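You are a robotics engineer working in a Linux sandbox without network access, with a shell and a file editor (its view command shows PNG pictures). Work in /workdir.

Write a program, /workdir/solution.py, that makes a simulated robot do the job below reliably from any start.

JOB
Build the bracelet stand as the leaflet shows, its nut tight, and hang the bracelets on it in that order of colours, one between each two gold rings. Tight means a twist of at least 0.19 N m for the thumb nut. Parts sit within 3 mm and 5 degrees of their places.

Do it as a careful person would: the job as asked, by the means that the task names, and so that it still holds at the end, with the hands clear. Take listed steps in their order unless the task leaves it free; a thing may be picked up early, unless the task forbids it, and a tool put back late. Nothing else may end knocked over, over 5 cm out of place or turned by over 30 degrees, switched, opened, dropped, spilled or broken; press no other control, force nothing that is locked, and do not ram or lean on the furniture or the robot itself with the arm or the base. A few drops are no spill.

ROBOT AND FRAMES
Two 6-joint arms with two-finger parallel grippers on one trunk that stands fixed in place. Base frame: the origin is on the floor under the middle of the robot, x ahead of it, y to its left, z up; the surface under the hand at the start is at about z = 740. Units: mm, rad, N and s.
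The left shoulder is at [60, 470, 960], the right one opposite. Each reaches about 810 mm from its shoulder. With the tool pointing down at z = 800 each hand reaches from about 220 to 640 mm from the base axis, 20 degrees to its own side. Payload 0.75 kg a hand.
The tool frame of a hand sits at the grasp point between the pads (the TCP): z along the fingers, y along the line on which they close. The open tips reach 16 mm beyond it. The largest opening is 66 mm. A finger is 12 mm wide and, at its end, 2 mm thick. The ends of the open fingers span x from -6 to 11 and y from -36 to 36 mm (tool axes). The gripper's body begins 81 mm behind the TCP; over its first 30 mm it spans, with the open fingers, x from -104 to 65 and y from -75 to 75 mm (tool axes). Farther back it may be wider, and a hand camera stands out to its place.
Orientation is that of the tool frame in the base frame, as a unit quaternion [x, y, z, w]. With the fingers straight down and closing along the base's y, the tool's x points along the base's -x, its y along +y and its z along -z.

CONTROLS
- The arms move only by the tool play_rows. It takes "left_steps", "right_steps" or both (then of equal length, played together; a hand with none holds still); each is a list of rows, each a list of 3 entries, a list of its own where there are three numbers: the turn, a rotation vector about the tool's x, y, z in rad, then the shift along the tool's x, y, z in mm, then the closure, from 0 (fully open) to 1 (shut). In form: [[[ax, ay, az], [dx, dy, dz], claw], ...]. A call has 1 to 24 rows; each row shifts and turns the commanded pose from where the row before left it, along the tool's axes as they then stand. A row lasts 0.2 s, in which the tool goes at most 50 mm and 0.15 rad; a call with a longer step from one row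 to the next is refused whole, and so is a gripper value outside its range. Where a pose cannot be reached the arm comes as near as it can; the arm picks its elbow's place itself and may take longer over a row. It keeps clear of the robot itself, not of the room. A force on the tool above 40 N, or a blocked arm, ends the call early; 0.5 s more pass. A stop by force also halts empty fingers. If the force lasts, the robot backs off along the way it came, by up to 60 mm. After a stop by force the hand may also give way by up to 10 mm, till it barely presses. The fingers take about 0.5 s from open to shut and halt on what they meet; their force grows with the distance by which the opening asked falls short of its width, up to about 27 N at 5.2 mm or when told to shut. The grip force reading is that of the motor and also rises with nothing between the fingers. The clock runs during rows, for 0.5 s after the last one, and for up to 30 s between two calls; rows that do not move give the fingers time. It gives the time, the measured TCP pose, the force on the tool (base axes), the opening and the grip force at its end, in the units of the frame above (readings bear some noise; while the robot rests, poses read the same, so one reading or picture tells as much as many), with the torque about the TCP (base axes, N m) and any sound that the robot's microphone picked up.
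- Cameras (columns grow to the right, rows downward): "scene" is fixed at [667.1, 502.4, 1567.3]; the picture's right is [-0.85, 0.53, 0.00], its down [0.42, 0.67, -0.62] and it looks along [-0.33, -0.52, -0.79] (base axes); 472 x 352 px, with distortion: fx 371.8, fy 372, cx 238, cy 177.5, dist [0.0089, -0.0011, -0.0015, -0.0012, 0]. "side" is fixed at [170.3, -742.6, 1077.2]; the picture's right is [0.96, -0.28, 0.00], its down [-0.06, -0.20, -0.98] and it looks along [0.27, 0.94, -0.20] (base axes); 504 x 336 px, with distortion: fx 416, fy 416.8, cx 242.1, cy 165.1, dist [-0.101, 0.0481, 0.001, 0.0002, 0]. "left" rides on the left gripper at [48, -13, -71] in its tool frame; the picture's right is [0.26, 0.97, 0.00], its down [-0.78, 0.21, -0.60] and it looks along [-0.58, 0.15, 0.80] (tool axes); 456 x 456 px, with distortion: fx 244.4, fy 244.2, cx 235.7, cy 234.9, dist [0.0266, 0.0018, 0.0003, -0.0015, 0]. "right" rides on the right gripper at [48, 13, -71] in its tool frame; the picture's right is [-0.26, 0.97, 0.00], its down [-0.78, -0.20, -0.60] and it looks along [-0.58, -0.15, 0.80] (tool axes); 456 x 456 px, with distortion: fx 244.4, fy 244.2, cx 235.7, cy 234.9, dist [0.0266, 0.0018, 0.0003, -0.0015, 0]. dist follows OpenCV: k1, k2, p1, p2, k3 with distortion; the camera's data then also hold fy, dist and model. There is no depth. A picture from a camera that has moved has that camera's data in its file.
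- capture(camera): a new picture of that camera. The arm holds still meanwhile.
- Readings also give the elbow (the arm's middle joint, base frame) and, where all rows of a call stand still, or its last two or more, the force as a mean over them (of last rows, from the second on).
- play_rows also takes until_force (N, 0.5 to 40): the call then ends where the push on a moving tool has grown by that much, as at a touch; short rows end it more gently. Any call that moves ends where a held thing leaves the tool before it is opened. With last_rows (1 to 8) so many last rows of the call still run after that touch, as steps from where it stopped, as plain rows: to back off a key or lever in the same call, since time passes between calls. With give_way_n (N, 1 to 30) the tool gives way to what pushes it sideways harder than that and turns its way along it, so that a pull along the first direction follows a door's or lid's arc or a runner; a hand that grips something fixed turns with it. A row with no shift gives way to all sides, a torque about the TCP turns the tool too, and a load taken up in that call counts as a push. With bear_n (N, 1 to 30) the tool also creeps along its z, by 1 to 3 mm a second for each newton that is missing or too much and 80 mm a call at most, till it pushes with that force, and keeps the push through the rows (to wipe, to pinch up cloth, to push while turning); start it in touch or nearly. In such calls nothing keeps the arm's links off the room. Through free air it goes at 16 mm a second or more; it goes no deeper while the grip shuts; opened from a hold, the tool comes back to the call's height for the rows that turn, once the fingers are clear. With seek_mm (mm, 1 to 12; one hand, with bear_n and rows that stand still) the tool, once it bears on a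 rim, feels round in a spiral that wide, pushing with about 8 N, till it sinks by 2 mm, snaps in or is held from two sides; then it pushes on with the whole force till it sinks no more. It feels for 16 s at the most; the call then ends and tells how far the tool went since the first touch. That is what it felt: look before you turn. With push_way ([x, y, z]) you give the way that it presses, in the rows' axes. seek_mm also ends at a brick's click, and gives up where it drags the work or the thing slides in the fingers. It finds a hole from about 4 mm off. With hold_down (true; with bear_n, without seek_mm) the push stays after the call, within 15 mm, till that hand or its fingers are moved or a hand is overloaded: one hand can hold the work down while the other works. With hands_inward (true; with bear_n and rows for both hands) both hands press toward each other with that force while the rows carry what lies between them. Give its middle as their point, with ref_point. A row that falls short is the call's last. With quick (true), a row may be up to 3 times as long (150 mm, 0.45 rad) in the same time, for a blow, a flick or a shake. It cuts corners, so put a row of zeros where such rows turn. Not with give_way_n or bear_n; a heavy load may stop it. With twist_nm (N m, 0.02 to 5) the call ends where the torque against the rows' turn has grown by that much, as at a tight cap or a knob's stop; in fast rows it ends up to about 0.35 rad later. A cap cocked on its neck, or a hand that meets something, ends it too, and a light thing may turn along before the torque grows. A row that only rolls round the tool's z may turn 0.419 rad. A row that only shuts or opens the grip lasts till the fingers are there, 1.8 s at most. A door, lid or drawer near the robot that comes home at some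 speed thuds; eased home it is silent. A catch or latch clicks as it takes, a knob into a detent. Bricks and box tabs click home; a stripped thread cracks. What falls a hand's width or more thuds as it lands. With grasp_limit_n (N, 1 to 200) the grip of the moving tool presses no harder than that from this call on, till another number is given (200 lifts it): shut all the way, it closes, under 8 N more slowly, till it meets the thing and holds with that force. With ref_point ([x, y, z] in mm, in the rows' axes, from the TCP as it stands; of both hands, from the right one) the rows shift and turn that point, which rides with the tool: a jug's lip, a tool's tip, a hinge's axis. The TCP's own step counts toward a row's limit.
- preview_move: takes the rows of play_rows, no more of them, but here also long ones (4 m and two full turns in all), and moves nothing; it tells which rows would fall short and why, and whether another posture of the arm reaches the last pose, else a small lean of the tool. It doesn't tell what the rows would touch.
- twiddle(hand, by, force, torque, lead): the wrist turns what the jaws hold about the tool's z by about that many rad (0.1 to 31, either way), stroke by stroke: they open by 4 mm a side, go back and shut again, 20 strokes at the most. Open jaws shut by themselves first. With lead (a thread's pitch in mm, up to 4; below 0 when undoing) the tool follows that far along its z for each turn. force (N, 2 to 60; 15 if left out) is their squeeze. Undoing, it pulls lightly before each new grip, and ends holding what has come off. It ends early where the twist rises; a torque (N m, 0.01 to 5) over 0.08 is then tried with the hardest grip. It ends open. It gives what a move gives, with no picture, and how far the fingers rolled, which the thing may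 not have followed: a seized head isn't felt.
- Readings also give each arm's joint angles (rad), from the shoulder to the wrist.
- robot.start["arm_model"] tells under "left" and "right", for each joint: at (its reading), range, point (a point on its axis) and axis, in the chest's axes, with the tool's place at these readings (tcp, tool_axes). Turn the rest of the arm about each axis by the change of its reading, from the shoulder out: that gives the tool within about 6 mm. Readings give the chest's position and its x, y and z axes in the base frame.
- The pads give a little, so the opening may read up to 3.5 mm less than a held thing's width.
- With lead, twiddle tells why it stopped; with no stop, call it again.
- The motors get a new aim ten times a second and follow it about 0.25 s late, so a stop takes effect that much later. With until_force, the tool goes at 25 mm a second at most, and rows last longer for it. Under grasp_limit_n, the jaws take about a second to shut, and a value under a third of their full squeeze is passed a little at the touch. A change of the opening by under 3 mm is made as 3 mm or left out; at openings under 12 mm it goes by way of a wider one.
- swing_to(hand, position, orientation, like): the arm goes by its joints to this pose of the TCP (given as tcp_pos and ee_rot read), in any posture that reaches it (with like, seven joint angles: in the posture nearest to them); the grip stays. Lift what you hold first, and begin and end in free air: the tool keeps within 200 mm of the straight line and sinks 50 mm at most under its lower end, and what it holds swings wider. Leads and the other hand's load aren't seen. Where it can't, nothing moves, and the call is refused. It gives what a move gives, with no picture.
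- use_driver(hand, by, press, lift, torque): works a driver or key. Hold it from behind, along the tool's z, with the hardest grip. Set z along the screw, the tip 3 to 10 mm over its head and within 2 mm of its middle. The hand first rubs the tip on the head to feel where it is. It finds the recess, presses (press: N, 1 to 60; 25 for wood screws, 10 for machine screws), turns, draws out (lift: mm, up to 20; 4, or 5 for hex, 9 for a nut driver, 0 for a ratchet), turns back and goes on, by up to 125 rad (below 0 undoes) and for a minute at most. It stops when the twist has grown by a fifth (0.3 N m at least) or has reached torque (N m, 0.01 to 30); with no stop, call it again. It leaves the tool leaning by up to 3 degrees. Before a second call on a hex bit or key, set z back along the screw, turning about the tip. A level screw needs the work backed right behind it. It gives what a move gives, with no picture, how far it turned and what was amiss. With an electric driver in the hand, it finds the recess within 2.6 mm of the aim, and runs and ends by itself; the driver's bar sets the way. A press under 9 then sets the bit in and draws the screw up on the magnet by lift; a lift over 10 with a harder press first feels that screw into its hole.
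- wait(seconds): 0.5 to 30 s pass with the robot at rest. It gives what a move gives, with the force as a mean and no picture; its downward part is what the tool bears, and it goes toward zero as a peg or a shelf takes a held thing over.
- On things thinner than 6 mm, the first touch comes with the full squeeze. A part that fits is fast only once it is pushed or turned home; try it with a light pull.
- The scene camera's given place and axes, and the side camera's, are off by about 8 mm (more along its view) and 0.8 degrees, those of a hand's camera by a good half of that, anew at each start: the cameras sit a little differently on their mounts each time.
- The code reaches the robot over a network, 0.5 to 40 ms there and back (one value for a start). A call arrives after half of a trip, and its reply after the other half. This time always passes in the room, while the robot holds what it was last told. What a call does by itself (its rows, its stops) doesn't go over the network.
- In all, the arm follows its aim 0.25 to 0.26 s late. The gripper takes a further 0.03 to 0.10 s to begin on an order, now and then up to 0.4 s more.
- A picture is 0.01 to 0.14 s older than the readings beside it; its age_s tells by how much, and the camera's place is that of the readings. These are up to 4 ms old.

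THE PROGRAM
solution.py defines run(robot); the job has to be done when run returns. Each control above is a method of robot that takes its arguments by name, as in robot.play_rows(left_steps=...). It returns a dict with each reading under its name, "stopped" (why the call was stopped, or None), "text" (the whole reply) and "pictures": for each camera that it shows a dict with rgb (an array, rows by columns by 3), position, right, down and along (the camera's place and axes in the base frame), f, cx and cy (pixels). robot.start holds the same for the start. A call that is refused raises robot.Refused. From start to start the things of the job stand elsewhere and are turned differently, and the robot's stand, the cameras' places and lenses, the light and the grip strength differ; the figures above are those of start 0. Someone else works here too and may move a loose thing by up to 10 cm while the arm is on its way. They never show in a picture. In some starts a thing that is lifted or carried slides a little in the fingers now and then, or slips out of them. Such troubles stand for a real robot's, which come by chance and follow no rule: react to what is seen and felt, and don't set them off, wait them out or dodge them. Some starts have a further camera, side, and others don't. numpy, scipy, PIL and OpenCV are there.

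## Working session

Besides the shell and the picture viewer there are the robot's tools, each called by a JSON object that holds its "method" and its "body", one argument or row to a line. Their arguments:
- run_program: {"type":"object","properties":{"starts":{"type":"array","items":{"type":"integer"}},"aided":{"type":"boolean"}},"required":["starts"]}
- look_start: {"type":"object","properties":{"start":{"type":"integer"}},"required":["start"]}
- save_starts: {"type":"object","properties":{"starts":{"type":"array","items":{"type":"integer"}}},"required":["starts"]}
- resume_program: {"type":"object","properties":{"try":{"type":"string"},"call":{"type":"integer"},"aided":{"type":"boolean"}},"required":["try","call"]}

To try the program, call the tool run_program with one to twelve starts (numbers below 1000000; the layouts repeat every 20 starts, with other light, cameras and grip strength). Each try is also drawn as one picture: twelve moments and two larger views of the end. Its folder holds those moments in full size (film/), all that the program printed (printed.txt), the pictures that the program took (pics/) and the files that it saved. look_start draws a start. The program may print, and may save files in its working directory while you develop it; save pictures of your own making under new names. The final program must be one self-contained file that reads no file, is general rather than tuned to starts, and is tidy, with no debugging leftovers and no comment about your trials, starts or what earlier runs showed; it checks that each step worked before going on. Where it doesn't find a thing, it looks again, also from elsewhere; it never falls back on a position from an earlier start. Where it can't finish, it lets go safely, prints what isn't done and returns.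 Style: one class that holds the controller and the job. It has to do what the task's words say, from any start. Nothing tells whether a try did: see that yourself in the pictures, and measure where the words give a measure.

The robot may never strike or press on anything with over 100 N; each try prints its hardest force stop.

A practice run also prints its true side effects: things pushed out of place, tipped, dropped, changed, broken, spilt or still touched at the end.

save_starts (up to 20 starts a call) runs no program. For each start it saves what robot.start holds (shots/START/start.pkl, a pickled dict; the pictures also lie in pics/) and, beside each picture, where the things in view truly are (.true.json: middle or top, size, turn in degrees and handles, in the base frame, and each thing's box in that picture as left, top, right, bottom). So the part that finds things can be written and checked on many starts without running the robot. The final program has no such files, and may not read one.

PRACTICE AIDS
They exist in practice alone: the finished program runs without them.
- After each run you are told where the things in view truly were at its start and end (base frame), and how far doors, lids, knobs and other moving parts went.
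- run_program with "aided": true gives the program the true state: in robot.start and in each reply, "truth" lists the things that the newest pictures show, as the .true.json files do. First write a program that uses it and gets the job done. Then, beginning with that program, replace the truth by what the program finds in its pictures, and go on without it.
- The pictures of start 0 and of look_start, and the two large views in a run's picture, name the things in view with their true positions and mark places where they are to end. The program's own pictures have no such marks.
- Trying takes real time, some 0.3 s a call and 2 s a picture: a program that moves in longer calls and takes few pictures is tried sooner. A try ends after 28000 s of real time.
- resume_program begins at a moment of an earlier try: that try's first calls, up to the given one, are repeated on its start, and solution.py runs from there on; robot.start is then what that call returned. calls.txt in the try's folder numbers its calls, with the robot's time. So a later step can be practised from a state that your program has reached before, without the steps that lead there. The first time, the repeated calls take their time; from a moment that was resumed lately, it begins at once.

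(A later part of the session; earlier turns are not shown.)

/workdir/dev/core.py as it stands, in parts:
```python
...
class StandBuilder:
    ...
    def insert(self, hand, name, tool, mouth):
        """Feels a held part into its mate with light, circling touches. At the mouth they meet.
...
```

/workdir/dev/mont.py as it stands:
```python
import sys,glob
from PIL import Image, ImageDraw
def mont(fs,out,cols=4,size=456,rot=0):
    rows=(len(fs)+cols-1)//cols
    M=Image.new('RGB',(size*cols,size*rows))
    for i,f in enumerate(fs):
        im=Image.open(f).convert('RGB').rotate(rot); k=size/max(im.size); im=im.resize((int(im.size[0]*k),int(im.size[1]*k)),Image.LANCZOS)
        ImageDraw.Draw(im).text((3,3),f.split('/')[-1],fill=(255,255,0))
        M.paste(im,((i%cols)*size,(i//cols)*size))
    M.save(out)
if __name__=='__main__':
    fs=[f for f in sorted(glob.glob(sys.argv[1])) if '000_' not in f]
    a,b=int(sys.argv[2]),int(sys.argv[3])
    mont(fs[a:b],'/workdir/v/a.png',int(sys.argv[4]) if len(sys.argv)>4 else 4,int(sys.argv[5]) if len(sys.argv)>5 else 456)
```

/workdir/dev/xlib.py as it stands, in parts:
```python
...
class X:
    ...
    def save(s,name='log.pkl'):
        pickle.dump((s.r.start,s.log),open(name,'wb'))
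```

View /workdir/v/a.png

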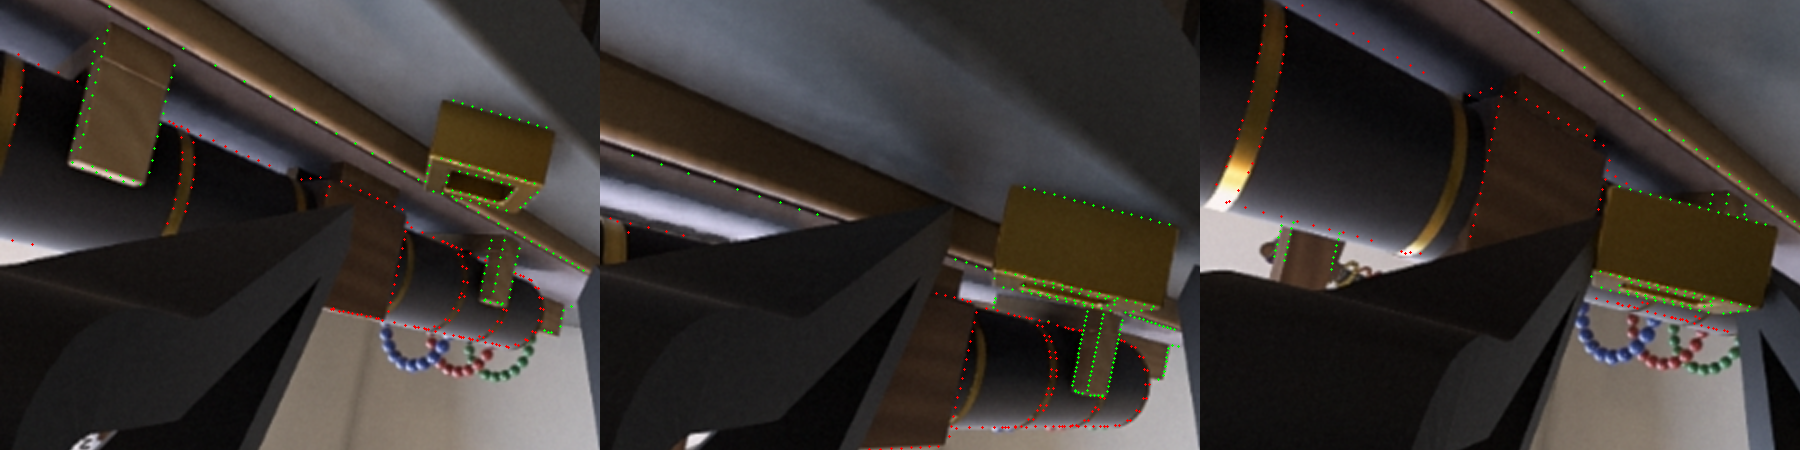

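```bash
cd /workdir && ls runs/068_start241/film runs/069_start241/film | tr '\n' ' '; python - <<'EOF'
import sys,glob; sys.path.insert(0,'dev')
from mont import mont
from PIL import Image
d='runs/068_start241/pics/'
F=sorted(glob.glob('runs/068_start241/film/*.png'))
for k in (3,5,6):
    im=Image.open(F[k]); w,h=im.size; im.crop((int(w*.25),int(h*.35),int(w*.65),int(h*.88))).save('v/f%d.png'%k)
mont(['v/f3.png','v/f5.png','v/f6.png']+[d+f+'.png' for f in '138_left 145_left 151_left 155_left 156_right'.split()],'v/a.png',4,380)
EOF
```

```text
runs/068_start241/film: 00_0s.png 01_20s.png 02_48s.png 03_85s.png 04_112s.png 05_144s.png 06_179s.png 07_224s.png 08_286s.png 09_381s.png 10_474s.png 11_591s.png  runs/069_start241/film: 00_0s.png 01_14s.png 02_32s.png 03_46s.png 04_65s.png 05_89s.png 06_112s.png 07_134s.png 08_163s.png 09_182s.png 10_215s.png 11_253s.png 
```

View /workdir/v/a.png

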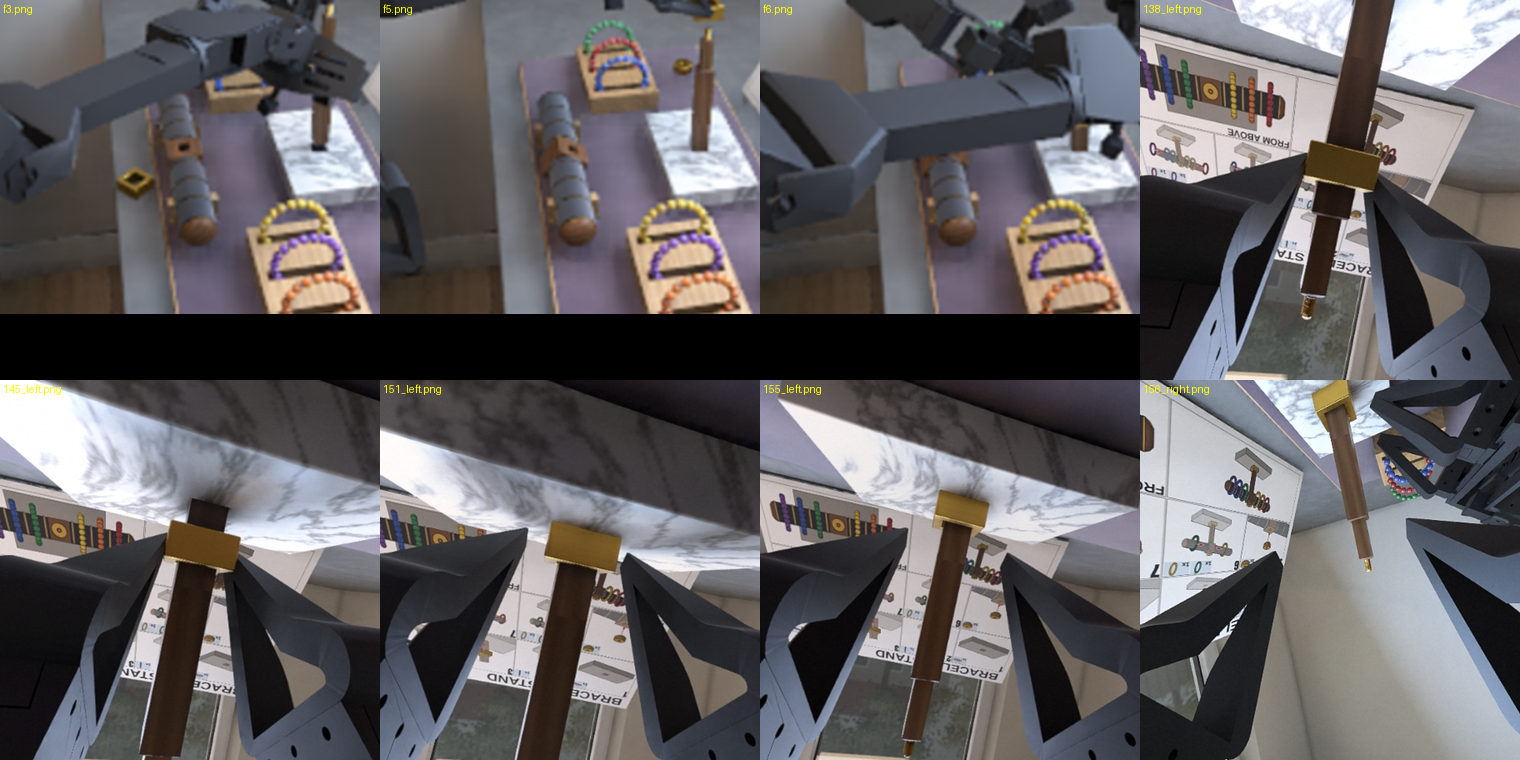

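```bash
cd /workdir && ls && wc -l src/* && du -sh runs && python dev/final.py && cat src/a_geometry.py
```

```text
all_true.txt
dev
pics
runs
shots
solution.py
src
src_030
src_034
src_035
src_039
src_040
src_046
src_049
src_054
src_058
start0
v
   532 src/a_geometry.py
   295 src/b_pictures.py
   571 src/c_core.py
   261 src/d_find.py
   232 src/e_hands.py
   389 src/f_job.py
  2280 total
1.5G	runs
unused {'__init__', '_', 'run'}
undefined {'trouble', 'refusal', 'StandBuilder'}
no such attribute set()
2253 lines
"""Builds the bracelet stand and hangs the bracelets on it.

The arms are soft and their readings are off, so all fine work goes by sight: models of the parts
are fitted to the edges in the hand cameras' pictures, and a Kalman filter turns these fits into the
poses of the parts and of the hands. While one hand joins two parts, the other watches from aside.

Units are mm, rad, N and s. Yaws, pitches, headings and dips are in degrees.
"""
from contextlib import suppress
from functools import partial
from itertools import product
from operator import itemgetter
from types import SimpleNamespace

import cv2
import numpy as np
from numpy.linalg import norm
from scipy.linalg import block_diag
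from scipy.ndimage import gaussian_filter1d
from scipy.optimize import linear_sum_assignment
from scipy.sparse.csgraph import dijkstra
from scipy.spatial import ConvexHull, KDTree
from scipy.spatial.transform import Rotation

# ---------------------------------------------------------------- poses (4 x 4 matrices)

UP = np.array([0., 0., 1.])
DEG = np.pi / 180


def pose(place=(0, 0, 0), axes=np.eye(3)):
    matrix = np.eye(4)
    matrix[:3, :3], matrix[:3, 3] = axes, place
    return matrix


def cross_matrix(v):
    return np.array([[0, -v[2], v[1]], [v[2], 0, -v[0]], [-v[1], v[0], 0]])


def turn(*vector):
    """The rotation matrix of a rotation vector."""
    angle = norm(vector) + 1e-12
    k = cross_matrix(vector) / angle
    return np.eye(3) + np.sin(angle) * k + (1 - np.cos(angle)) * k @ k


def inverse(a):
    return pose(-a[:3, :3].T @ a[:3, 3], a[:3, :3].T)


def motion(vector):
    """The pose of a six-vector: a shift and a rotation vector."""
    return pose(vector[:3], turn(*vector[3:]))


def between(a, b):
    """The six-vector that leads from pose a to pose b, in the axes of a."""
    step = inverse(a) @ b
    return np.r_[step[:3, 3], Rotation.from_matrix(step[:3, :3]).as_rotvec()]


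def apply(a, points):
    return np.asarray(points, float) @ a[:3, :3].T + a[:3, 3]


def adjoint(a):
    """Takes six-vectors from the axes of a pose to those in which it is given."""
    axes = a[:3, :3]
    return np.block([[axes, cross_matrix(a[:3, 3]) @ axes], [np.zeros((3, 3)), axes]])


def raised(a, height):
    return pose(UP * height) @ a


def behind(tool, distance):
    """A tool pose drawn back along its fingers."""
    return tool @ pose(-UP * distance)


def spun(degrees):
    return pose(axes=turn(0, 0, degrees * DEG))


def yaw_of(a, axis=0):
    """The heading of an axis of a pose, in degrees."""
    return np.arctan2(a[1, axis], a[0, axis]) / DEG


def unit(v):
    return v / (norm(v, axis=-1, keepdims=True) + 1e-12)


def tool_axes(yaw, pitch, roll=0):
    """Fingers leaning from straight down by pitch, toward yaw, then rolled. In degrees."""
    return (turn(0, 0, yaw * DEG) @ turn(0, -pitch * DEG, 0) @ np.diag([-1., 1., -1.])
            @ turn(0, 0, roll * DEG))


def spread(shift, angle):
    """The covariance of a pose, from standard deviations in mm and degrees."""
    return np.diag(np.r_[np.ones(3) * shift, np.ones(3) * angle * DEG] ** 2)


# ---------------------------------------------------------------- the arms

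HANDS = ('left', 'right')
SIDE = {'left': 1, 'right': -1}
OTHER = {'left': 'right', 'right': 'left'}
SHOULDER = {hand: np.array([60., 470. * SIDE[hand], 960.]) for hand in HANDS}
JOINT_SIGNS = {'left': np.array([-1, 1, 1, -1, 1, -1]), 'right': np.ones(6)}
JOINT_LOW = np.array([-3.0, -1.78, 0.06, -3.0, 0.12, -3.0])
JOINT_HIGH = np.array([3.0, 1.21, 3.05, 3.0, 2.17, 3.0])
UPPER_ARM = np.array([60., 0., 300.])
FOREARM = 300.
WRIST_TO_TCP = 199.8
EASY_STRETCH = 596.  # beyond it the arm is so straight that it follows its aim poorly
WIDEST = 66.
PINCH = np.array([4., 0., 15.])  # where the fingertips meet, in the tool's axes


def chain(hand, q):
    """The tool's pose at the joint angles q, each joint's axis, and a point on each axis."""
    waist = turn(0, 0, q[0])
    upper, lower = waist @ turn(0, q[1], 0), waist @ turn(0, q[1] + q[2], 0)
    rolled = lower @ turn(0, 0, q[3])
    tool = rolled @ turn(0, q[4], 0) @ turn(0, 0, q[5])
    elbow = SHOULDER[hand] + upper @ UPPER_ARM
    wrist = elbow + lower[:, 2] * FOREARM
    axes = np.array([UP, waist[:, 1], waist[:, 1], lower[:, 2], rolled[:, 1], tool[:, 2]])
    points = np.array([SHOULDER[hand], SHOULDER[hand], elbow, wrist, wrist, wrist])
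    return pose(wrist + tool[:, 2] * WRIST_TO_TCP, tool), axes, points


def screws(hand, q):
    """The twist in the base frame that each joint gives, as columns."""
    _, axes, points = chain(hand, q)
    return np.c_[np.cross(points, axes), axes].T


def stretch(hand, tool):
    """How far the wrist is from the shoulder."""
    return norm(apply(tool, [0, 0, -WRIST_TO_TCP]) - SHOULDER[hand])


def joint_angles(hand, tool):
    """The joint angles for a tool pose, or None. The wrist always bends the same way, because the
    arm cannot be led through the posture in which it is straight."""
    wrist = apply(tool, [0, 0, -WRIST_TO_TCP]) - SHOULDER[hand]
    span, upper = norm(wrist), norm(UPPER_ARM)
    if not 150 < span < 603:
        return None
    waist, lean = np.arctan2(wrist[1], wrist[0]), np.arccos(wrist[2] / span)
    shoulder = (lean - np.arccos((upper ** 2 + span ** 2 - FOREARM ** 2) / (2 * upper * span))
                - np.arctan2(UPPER_ARM[0], UPPER_ARM[2]))
    forearm = lean + np.arccos((FOREARM ** 2 + span ** 2 - upper ** 2) / (2 * FOREARM * span))
    rest = (turn(0, 0, waist) @ turn(0, forearm, 0)).T @ tool[:3, :3]
    q = np.array([waist, shoulder, forearm - shoulder, np.arctan2(rest[1, 2], rest[0, 2]),
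                  np.arccos(np.clip(rest[2, 2], -1, 1)), np.arctan2(rest[2, 1], -rest[2, 0])])
    return q if np.all((JOINT_LOW < q) & (q < JOINT_HIGH)) else None


def spare_angle(q):
    """How far the joints keep from their limits."""
    return np.minimum(q - JOINT_LOW, JOINT_HIGH - q).min()


def reaching(hand, tool):
    """Joint angles that bring the fingertips to their place in a tool pose. Where the arm is a
    little too short for it, the tool leans."""
    for _ in range(3):
        wrist = -PINCH - WRIST_TO_TCP * UP
        lever = np.cross(wrist, unit(apply(inverse(tool), SHOULDER[hand]) - PINCH - wrist))
        angle = np.clip((stretch(hand, tool) - 602) / (norm(lever) + 1), 0, 3 * DEG)
        tool = tool @ pose(PINCH, turn(*unit(lever) * angle)) @ pose(-PINCH)
    q = joint_angles(hand, tool)
    if q is None:
        raise RuntimeError('a place is out of reach')
    return q


def weight_torques(hand, q):
    """About what the arm's own weight asks of each joint (N m)."""
    tool, axes, points = chain(hand, q)
    shoulder, elbow, wrist = points[1:4]
    links = ((0.8, 0.3 * shoulder + 0.7 * elbow, 2), (0.75, 0.45 * elbow + 0.55 * wrist, 3),
             (0.95, apply(tool, [-12, 0, -125]), 6))
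    torques = np.zeros(6)
    for mass, centre, joints in links:
        lever = centre - points[:joints]
        torques[:joints] += 9.81e-3 * mass * (lever[:, 0] * axes[:joints, 1]
                                              - lever[:, 1] * axes[:joints, 0])
    return torques


# ---------------------------------------------------------------- shapes

PLANES = 14
BEAD_RADIUS, RING_RADIUS, BEADS = 4.8, 32.7, 20


def corners(x, y, z):
    """The corners of a box. Each extent is a pair of limits or a half width."""
    return np.array(list(product(*[e if np.ndim(e) else (-e, e) for e in (x, y, z)])), float)


def box_edges(x, y, z, bottom=True):
    c = corners(x, y, z)
    return [(c[i], c[i | bit]) for i in range(8) for bit in (1, 2, 4)
            if not i & bit and (bottom or (i | bit) & 1)]


def outline(points):
    return list(zip(points, np.roll(points, -1, axis=0)))


def rectangle(x, y, z):
    return outline(corners(x, y, (z, z))[[0, 2, 6, 4]])


def circle(radius, axis, at, count=24):
    """Points round the y (1) or z (2) axis, at a place along it."""
    angles = np.arange(count) * 2 * np.pi / count
    return np.insert(radius * np.c_[np.cos(angles), np.sin(angles)], axis, at, axis=1)


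def drum(radius, axis, start, end):
    """The corners of a prism that stands for a cylinder."""
    return np.vstack([circle(radius, axis, start, 12), circle(radius, axis, end, 12)])


def around(centre, half):
    return centre - half, centre + half


def skin(points, spacing):
    """Points on the surface of the convex hull of points."""
    found = [points]
    for triangle in points[ConvexHull(points).simplices]:
        n = int(norm(triangle - np.roll(triangle, 1, axis=0), axis=1).max() / spacing) + 1
        found.append(np.array([(i, j, n - i - j) for i in range(n + 1)
                               for j in range(n + 1 - i)]) @ triangle / n)
    found = np.vstack(found)
    return found[np.unique(np.round(found / spacing), axis=0, return_index=True)[1].tolist()
                 + list(range(len(points)))]


def shape(solids=(), edges=(), rods=(), beads=(), spacing=6):
    """A rigid thing: convex solids and beads that hide and collide, and what a camera sees of it.

    Edges are pairs of points; rods (two points and a radius) and beads show their outlines."""
    beads = np.reshape(beads, (-1, 3))
    planes = np.tile([0, 0, 0, -1e6], (len(solids) + len(beads), PLANES, 1))
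    centres = [(points.min(0) + points.max(0)) / 2 for points in solids]
    for k, points in enumerate(solids):
        faces = np.unique(ConvexHull(points).equations.round(4), axis=0)
        planes[k, :len(faces)] = faces
    radii = [norm(points - centre, axis=1).max() for points, centre in zip(solids, centres)]
    points = [skin(points, spacing) for points in solids]
    points += [beads + BEAD_RADIUS * way for way in np.r_[np.eye(3), -np.eye(3)]]
    points = np.vstack(points)
    return SimpleNamespace(planes=planes, centres=np.array(centres + list(beads)),
                           radii=np.array(radii + [BEAD_RADIUS] * len(beads)),
                           size=norm(np.ptp(points, axis=0)),
                           middle=(points.min(0) + points.max(0)) / 2,
                           points=points, edges=np.reshape(edges, (-1, 2, 3)),
                           rods=[(np.array(a), np.array(b), r) for a, b, r in rods], beads=beads)


def lookalikes(thing):
    """The turns about a shape's middle that leave its bounding box as it is."""
    extent = np.ptp(thing.points, axis=0)
    return [pose(thing.middle, axes) @ pose(-thing.middle)
            for axes in Rotation.create_group('O').as_matrix()
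            if np.allclose(abs(axes) @ extent, extent, atol=1)]


# ---------------------------------------------------------------- the kit

# The board's origin is on its mat, the foot's at the mouth of its hole, the post's at its lower
# end, and that of every other part in its middle. Foot, post and bar come in the board's holders,
# and the bracelets in the slots of its racks, where each stands on two of its beads.
TABLE = -12.
FOOT_HEIGHT, HOLE_DEPTH = 26., 20.
SHAFT_TOP, TENON_TOP, STUD_TOP = 135., 173., 185.
GOLD_RINGS = (23., 55., 87., 119.)
NUT_SEAT, HANGING = 28., -8.
RACK_X, RACK_TOP, RING_HEIGHT = -8., 28., 40.
SLOTS = [pose((RACK_X, y, RING_HEIGHT), turn(0, np.pi / BEADS, 0))
         for y in (145, 195, 245, -145, -195, -245)]
ON_BOARD = {'foot': (60, 0, FOOT_HEIGHT), 'post': (103, -210, 2), 'bar': (-105, 0, 28)}


def board_edge(x, y):
    """How far a place lies beyond the board's edge."""
    return np.maximum(abs(x) - 140, abs(y) - 290)


def resting_poses(x, y, half, yaws):
    """How a small square part may lie near a place, each way with its covariance: flat on the
    board, flat on the table, or leaning from the board's edge down to the table."""
    flat, leaning = spread((3, 5, 0.3), (0.3, 0.3, 7)), spread((1.5, 5, 0.7), (3, 3, 7))
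    beyond = board_edge(x, y)
    outward = np.array([np.sign(x), 0, 0] if beyond == abs(x) - 140 else [0, np.sign(y), 0])
    edge = pose((x, y, 0) - beyond * outward, np.c_[outward, np.cross(UP, outward), UP])
    for yaw in yaws:
        reach = half * (abs(np.cos(yaw * DEG)) + abs(np.sin(yaw * DEG)))
        ways = [(-out, 8, 0) for out in range(3, 300, 9)]
        ways += [(reach + out, 8 + TABLE, 0) for out in range(3, 300, 9)]
        ways += [(-TABLE / np.tan(tilt) - reach * np.cos(tilt) + 8 * np.sin(tilt),
                  TABLE + reach * np.sin(tilt) + 8 * np.cos(tilt), tilt)
                 for tilt in np.array([19, 25, 32, 40]) * DEG]
        for out, z, tilt in ways:
            if abs(out - beyond) < 12:
                axes, doubt = adjoint(spun(-yaw)), leaning if tilt else flat
                yield edge @ pose((out, 0, z), turn(0, tilt, 0)) @ spun(yaw), axes @ doubt @ axes.T


def board_shape():
    blocks = [(around(RACK_X, 47), around(195 * s, 70), (0, RACK_TOP)) for s in (1, -1)]
    blocks += [(around(103, 25), around(-210, 25), (0, 22))]
    blocks += [(around(-105 + 24.5 * a, 3.5), around(71 * b, 6), (0, 30))
               for a, b in product((1, -1), repeat=2)]
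    edges = rectangle(138, 287.5, 0)
    edges += [edge for block in blocks for edge in box_edges(*block, bottom=False)]
    edges += [edge for slot in SLOTS
              for edge in rectangle(around(RACK_X, 39.3), around(slot[1, 3], 5.9), RACK_TOP)]
    blocks += [(around(-105, 20), around(y, 8), (0, 7)) for y in (-71, 0, 71)]
    return shape([corners(*block) for block in blocks + [(140, 290, (TABLE, 0))]], edges,
                 spacing=40)


def bar_shape():
    bands = [s * y + side for s, y, side in product((1, -1), GOLD_RINGS[1:], (1.4, -1.4))]
    edges = box_edges(20, 17, 20) + rectangle(6.65, 6.65, 20) + rectangle(6.65, 6.65, -20)
    edges += [edge for y in bands for edge in outline(circle(20.4, 1, y, 20))]
    return shape([corners(20, 17, 20), drum(20, 1, 17, 128), drum(20, 1, -128, -17)], edges,
                 [((0, 26 * s, 0), (0, 116 * s, 0), 20) for s in (1, -1)], spacing=8)


def sleeve_shape():
    walls = [(16, (9.6, 16), 8), (16, (-16, -9.6), 8), ((9.6, 16), 16, 8), ((-16, -9.6), 16, 8)]
    return shape([corners(*wall) for wall in walls],
                 box_edges(15.6, 15.6, 7.8) + rectangle(9.6, 9.6, 7.8) + rectangle(9.6, 9.6, -7.8))


def post_shape():
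    shaft, tenon = (9, 9, (0, SHAFT_TOP)), (6, 6, (SHAFT_TOP, TENON_TOP))
    edges = box_edges(*shaft) + box_edges(*tenon, bottom=False)
    edges += outline(circle(2.8, 2, STUD_TOP, 6))
    return shape([corners(*shaft), corners(*tenon), drum(3, 2, TENON_TOP, STUD_TOP)], edges,
                 [((0, 0, TENON_TOP), (0, 0, STUD_TOP), 3)])


def nut_shape():
    rims = ((13.4, 8, 16), (13.4, -3, 16), (8.2, -8, 12), (3, 8, 8), (3, -8, 8))
    return shape([drum(13.2, 2, -3, 8), drum(8.5, 2, -8, -3)],
                 [edge for r, z, count in rims for edge in outline(circle(r, 2, z, count))],
                 [((0, 0, -3), (0, 0, 8), 13.5), ((0, 0, -8), (0, 0, -3), 8.2)])


SHAPES = {
    'board': board_shape(),
    'foot': shape([corners(50, 80, (-FOOT_HEIGHT, 0))],
                  box_edges(50, 80, (-FOOT_HEIGHT, -0.3), bottom=False) + rectangle(9.65, 9.65, 0),
                  spacing=40),
    'post': post_shape(),
    'sleeve': sleeve_shape(),
    'bar': bar_shape(),
    'nut': nut_shape(),
}

GOLDEN = ('sleeve', 'nut')

# The leaflet's order, as each bracelet's place along the bar (to the left of the post).
BAYS = {'green': -39., 'yellow': 39., 'blue': -71., 'orange': 71., 'purple': -103., 'red': 103.}
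HUES = {'green': 135, 'yellow': 50, 'blue': 225, 'orange': 25, 'purple': 270, 'red': 0}
SHAPES.update(dict.fromkeys(BAYS, shape(beads=circle(RING_RADIUS, 1, 0, BEADS))))


# ---------------------------------------------------------------- holds and courses

def pinching(place, *angles):
    """The tool pose whose fingertips meet at a place; the angles are those of tool_axes."""
    axes = tool_axes(*angles)
    return pose(place - axes @ PINCH, axes)


def hold(width, opening, cost, depth, *pinch):
    """A way to hold a part: the tool's pose in its axes, with the tips a depth beyond the pinch."""
    return SimpleNamespace(tool=pinching(*pinch) @ pose((0, 0, depth)),
                           width=width, opening=opening, cost=cost)


def spins(count):
    return [spun(360 * k / count) for k in range(count)]


def either_way_up(turns):
    return turns + [turned @ pose(axes=turn(0, np.pi, 0)) for turned in turns]


# The turns that leave each part as it is.
SYMMETRIES = {'post': spins(4), 'sleeve': either_way_up(spins(4)), 'bar': either_way_up(spins(2)),
              'nut': spins(24)}
SYMMETRIES.update(dict.fromkeys(BAYS, [pose(axes=turn(0, 2 * np.pi * k / BEADS, 0)) @ spin
                                       for k in range(BEADS) for spin in spins(2)]))

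# The holds that cost most are for parts that have fallen over.
HOLDS = {
    'post': [hold(25, 45, cost, 3, (0, 0, z), 45, pitch)
             for cost, z, pitch in ((0, 62, 62), (2, 62, 52), (2, 62, 72), (5, 75, 47))]
    + [hold(18, opening, 3 + (z - 62) / 10 + abs(pitch - 68) / 6 + (40 - opening) / 4, 3,
            (0, 0, z), 0, pitch)
       for z in (62, 85, 115) for pitch in (62, 75, 90, 115, 45) for opening in (40, 27)],
    'sleeve': [hold(32, opening, abs(pitch - 52) / 8 + (52 - opening) / 4, 1, (0, 0, z), 0, pitch)
               for pitch in (52, 60, 44, 72, 84, 25, 0)
               for opening, z in ((52, 1), (42, 1), (40, 4))]
    + [hold(45, opening, 4 + abs(pitch - 52) / 8 + (62 - opening) / 4, 4, (0, 0, z), 45, pitch)
       for pitch in (52, 60, 72, 84, 38) for opening, z in ((62, 2), (54, 4))]
    + [hold(6.4, 17, 2, 0, (0, 12.8 * side, 3), 0, pitch) for pitch in (0, 15) for side in (1, -1)],
    'bar': [hold(40, 62 - (pitch - 32) / 2, (pitch - 32) / 4, 6, (0, 39 * side, 0), 0, pitch, roll)
            for pitch in (32, 40, 46) for side in (1, -1) for roll in (90, -90)],
    'nut': [hold(26, opening, abs(pitch - 48) / 8 + (44 - opening) / 4, 3, (0, 0, z), 0, pitch)
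            for opening, z in ((44, 3), (36, 3), (33, 5.5))
            for pitch in (48, 56, 38, 70, 84, 29, 20, 0)]
    + [hold(26, 36, 8, 1, (0, 0, 2), 0, pitch) for pitch in (130, 150, 180)],
}
HOLDS.update(dict.fromkeys(BAYS, [hold(9.6, 30, 0, 4, (-RING_RADIUS, 0, 0), 0, 90)] + [
    hold(9.6, 24, 12, depth, (-RING_RADIUS, 0, 0), yaw, pitch)
    for yaw in (60, 90, 115) for pitch, depth in ((90, 2), (60, 0.5), (120, 0.5))]))


def heights(*levels):
    return [pose((0, 0, z)) for z in levels]


# What each part goes onto, and the poses in that thing's axes through which it gets there.
ONTO = {'post': 'foot', 'sleeve': 'post', 'bar': 'post', 'nut': 'bar', **dict.fromkeys(BAYS, 'bar')}
COURSES = {'post': heights(25, 0, -HOLE_DEPTH),
           'sleeve': heights(STUD_TOP + 30, STUD_TOP + 10, STUD_TOP - 15, SHAFT_TOP + 8,
                             110, 70, 40, HOLE_DEPTH + 8),
           'bar': heights(STUD_TOP + 45, STUD_TOP + 25, TENON_TOP + 20, 175, 162, SHAFT_TOP + 20),
           'nut': heights(65, 50, 38) + [pose((0, 0, 33)) @ spun(-yaw) for yaw in (0, 35, 70)]}
COURSES.update({name: [pose((0, y * np.sign(bay), 0)) for y in (170, 145, 116, abs(bay))]
                + [pose((0, bay, HANGING))] for name, bay in BAYS.items()})

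# How far beyond the mouth of its mate a part has to be seen to count as being on it.
ENTERED = {**dict.fromkeys(COURSES, 2), 'post': 4, 'sleeve': 4, 'bar': 4}

# For the parts that are pushed on: the pose of the course at which the two meet, what the free hand
# has to see of that, and its line of sight (its widest heading, its dip and its length).
MOUTHS = {'post': (1, corners(10, 10, (0.5, 40)), 60, 30, 140),
          'sleeve': (3, corners(16, 16, (115, 165)), 80, 10, 140),
          'bar': (2, corners(20, 17, (150, 215)), 20, 0, 150),
          'nut': (2, corners(13, 13, (22, 55)), 70, 5, 120)}


# ---------------------------------------------------------------- keeping clear

def finger_shape(sign):
    """A finger with its pad at y = 0. It lies on the side of y that the sign tells. The last four
    points belong to the window in its inner face."""
    points = np.array([(9, -0.1, 16), (9, 1.6, 16), (-1, -0.1, 16), (-1, 1.6, 16),
                       (19.1, 5.2, -35), (19.1, 24, -35), (-19.2, 4.9, -35), (-19.2, 24, -35),
                       (22, 7.5, -62), (22, 30, -52), (-27, 6.5, -55), (-27, 30, -55),
                       (2.3, 1.9, -4), (-8.9, 4.9, -35), (3, 1.9, -4), (9.3, 4.9, -35)])
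    points[:, 1] *= sign
    knuckle = drum(9.5, 1, 5 * sign, 28 * sign) + (21, 0, -51.5)
    carriage = corners(21, sorted((6 * sign, 29 * sign)), (-81, -55))
    edges = points[[[0, 2], [1, 5], [2, 6], [12, 13], [14, 15]]]
    return shape([points[:8], points[4:12], knuckle, carriage], edges, spacing=4)


def palm_shape(side):
    blocks = [(22, 75, (-111, -81)), ((-66, -20), 18, (-130, -81)), ((-112, -62), 23, (-135, -95)),
              (32, 32, (-225, -111)), ((20, 66), sorted((-2 * side, -27 * side)), (-92, -66))]
    return shape([corners(*block) for block in blocks], spacing=10)


FINGERS = {sign: finger_shape(sign) for sign in (1, -1)}
PALMS = {hand: palm_shape(SIDE[hand]) for hand in HANDS}
LINK = shape([drum(30, 2, 0, FOREARM)], spacing=25)

# What else there is to keep clear of. In the board's axes: the table, the wall and the neighbouring
# job, then the row of leaflets from its front on. In the base frame: the robot's own beam and mast.
SURROUNDINGS = shape([corners((-195, 600), (-1500, 620), (TABLE - 60, TABLE)),
                      corners(900, (620, 700), (-300, 900)),
                      corners((-195, 600), (-1500, -520), (TABLE, 120))], spacing=900)
LEAFLETS = shape([np.vstack([corners((0, 205), (-1500, 310), (TABLE, TABLE)),
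                             corners((55, 205), (-1500, 310), (260, 260))])], spacing=900)
TRUNK = shape([corners((-300, 170), 640, (700, 836)), corners((-200, 40), 60, (836, 1700))],
              spacing=900)


def gather(placed):
    """Joins the solids of several (shape, pose, margin) in the base frame."""
    planes = np.concatenate([thing.planes @ inverse(at) - (0, 0, 0, margin)
                             for thing, at, margin in placed])
    centres = np.concatenate([apply(at, thing.centres) for thing, at, _ in placed])
    radii = np.concatenate([thing.radii + margin for thing, _, margin in placed])
    return planes, centres, radii


def hidden(eye, points, solids):
    """Which points cannot be seen from the eye."""
    planes, centres, radii = solids
    rays, to_centres = points - eye, centres - eye
    lengths = norm(rays, axis=1)
    along = np.clip(unit(rays) @ to_centres.T, 0, lengths[:, None] - 0.3)
    miss = (to_centres ** 2).sum(1) - 2 * along * (unit(rays) @ to_centres.T) + along ** 2
    ray, solid = np.nonzero(miss < radii ** 2)
    rate = np.einsum('nkc,nc->nk', planes[solid, :, :3], rays[ray]) + 1e-12
    crossing = -(planes[solid] @ np.r_[eye, 1]) / rate
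    enters = np.where(rate < 0, crossing, 0).max(1, initial=0)
    leaves = np.where(rate > 0, crossing, 1).min(1, initial=1)
    return np.isin(np.arange(len(points)), ray[enters < leaves])


def gap(points, solids, limit=40.):
    """The least distance from the points to the solids, up to the limit."""
    planes, centres, radii = solids
    near = norm(np.clip(centres, points.min(0), points.max(0)) - centres, axis=1) < radii + limit
    planes, centres, radii = planes[near], centres[near], radii[near]
    squares = (points ** 2).sum(1)[:, None] - 2 * points @ centres.T + (centres ** 2).sum(1)
    point, solid = np.nonzero(squares < (radii + limit) ** 2)
    flat = np.einsum('nkc,nc->nk', planes[solid, :, :3], points[point]) + planes[solid, :, 3]
    ball = np.sqrt(abs(squares[point, solid])) - radii[solid]
    return np.maximum(flat.max(1), ball).min(initial=limit)
```

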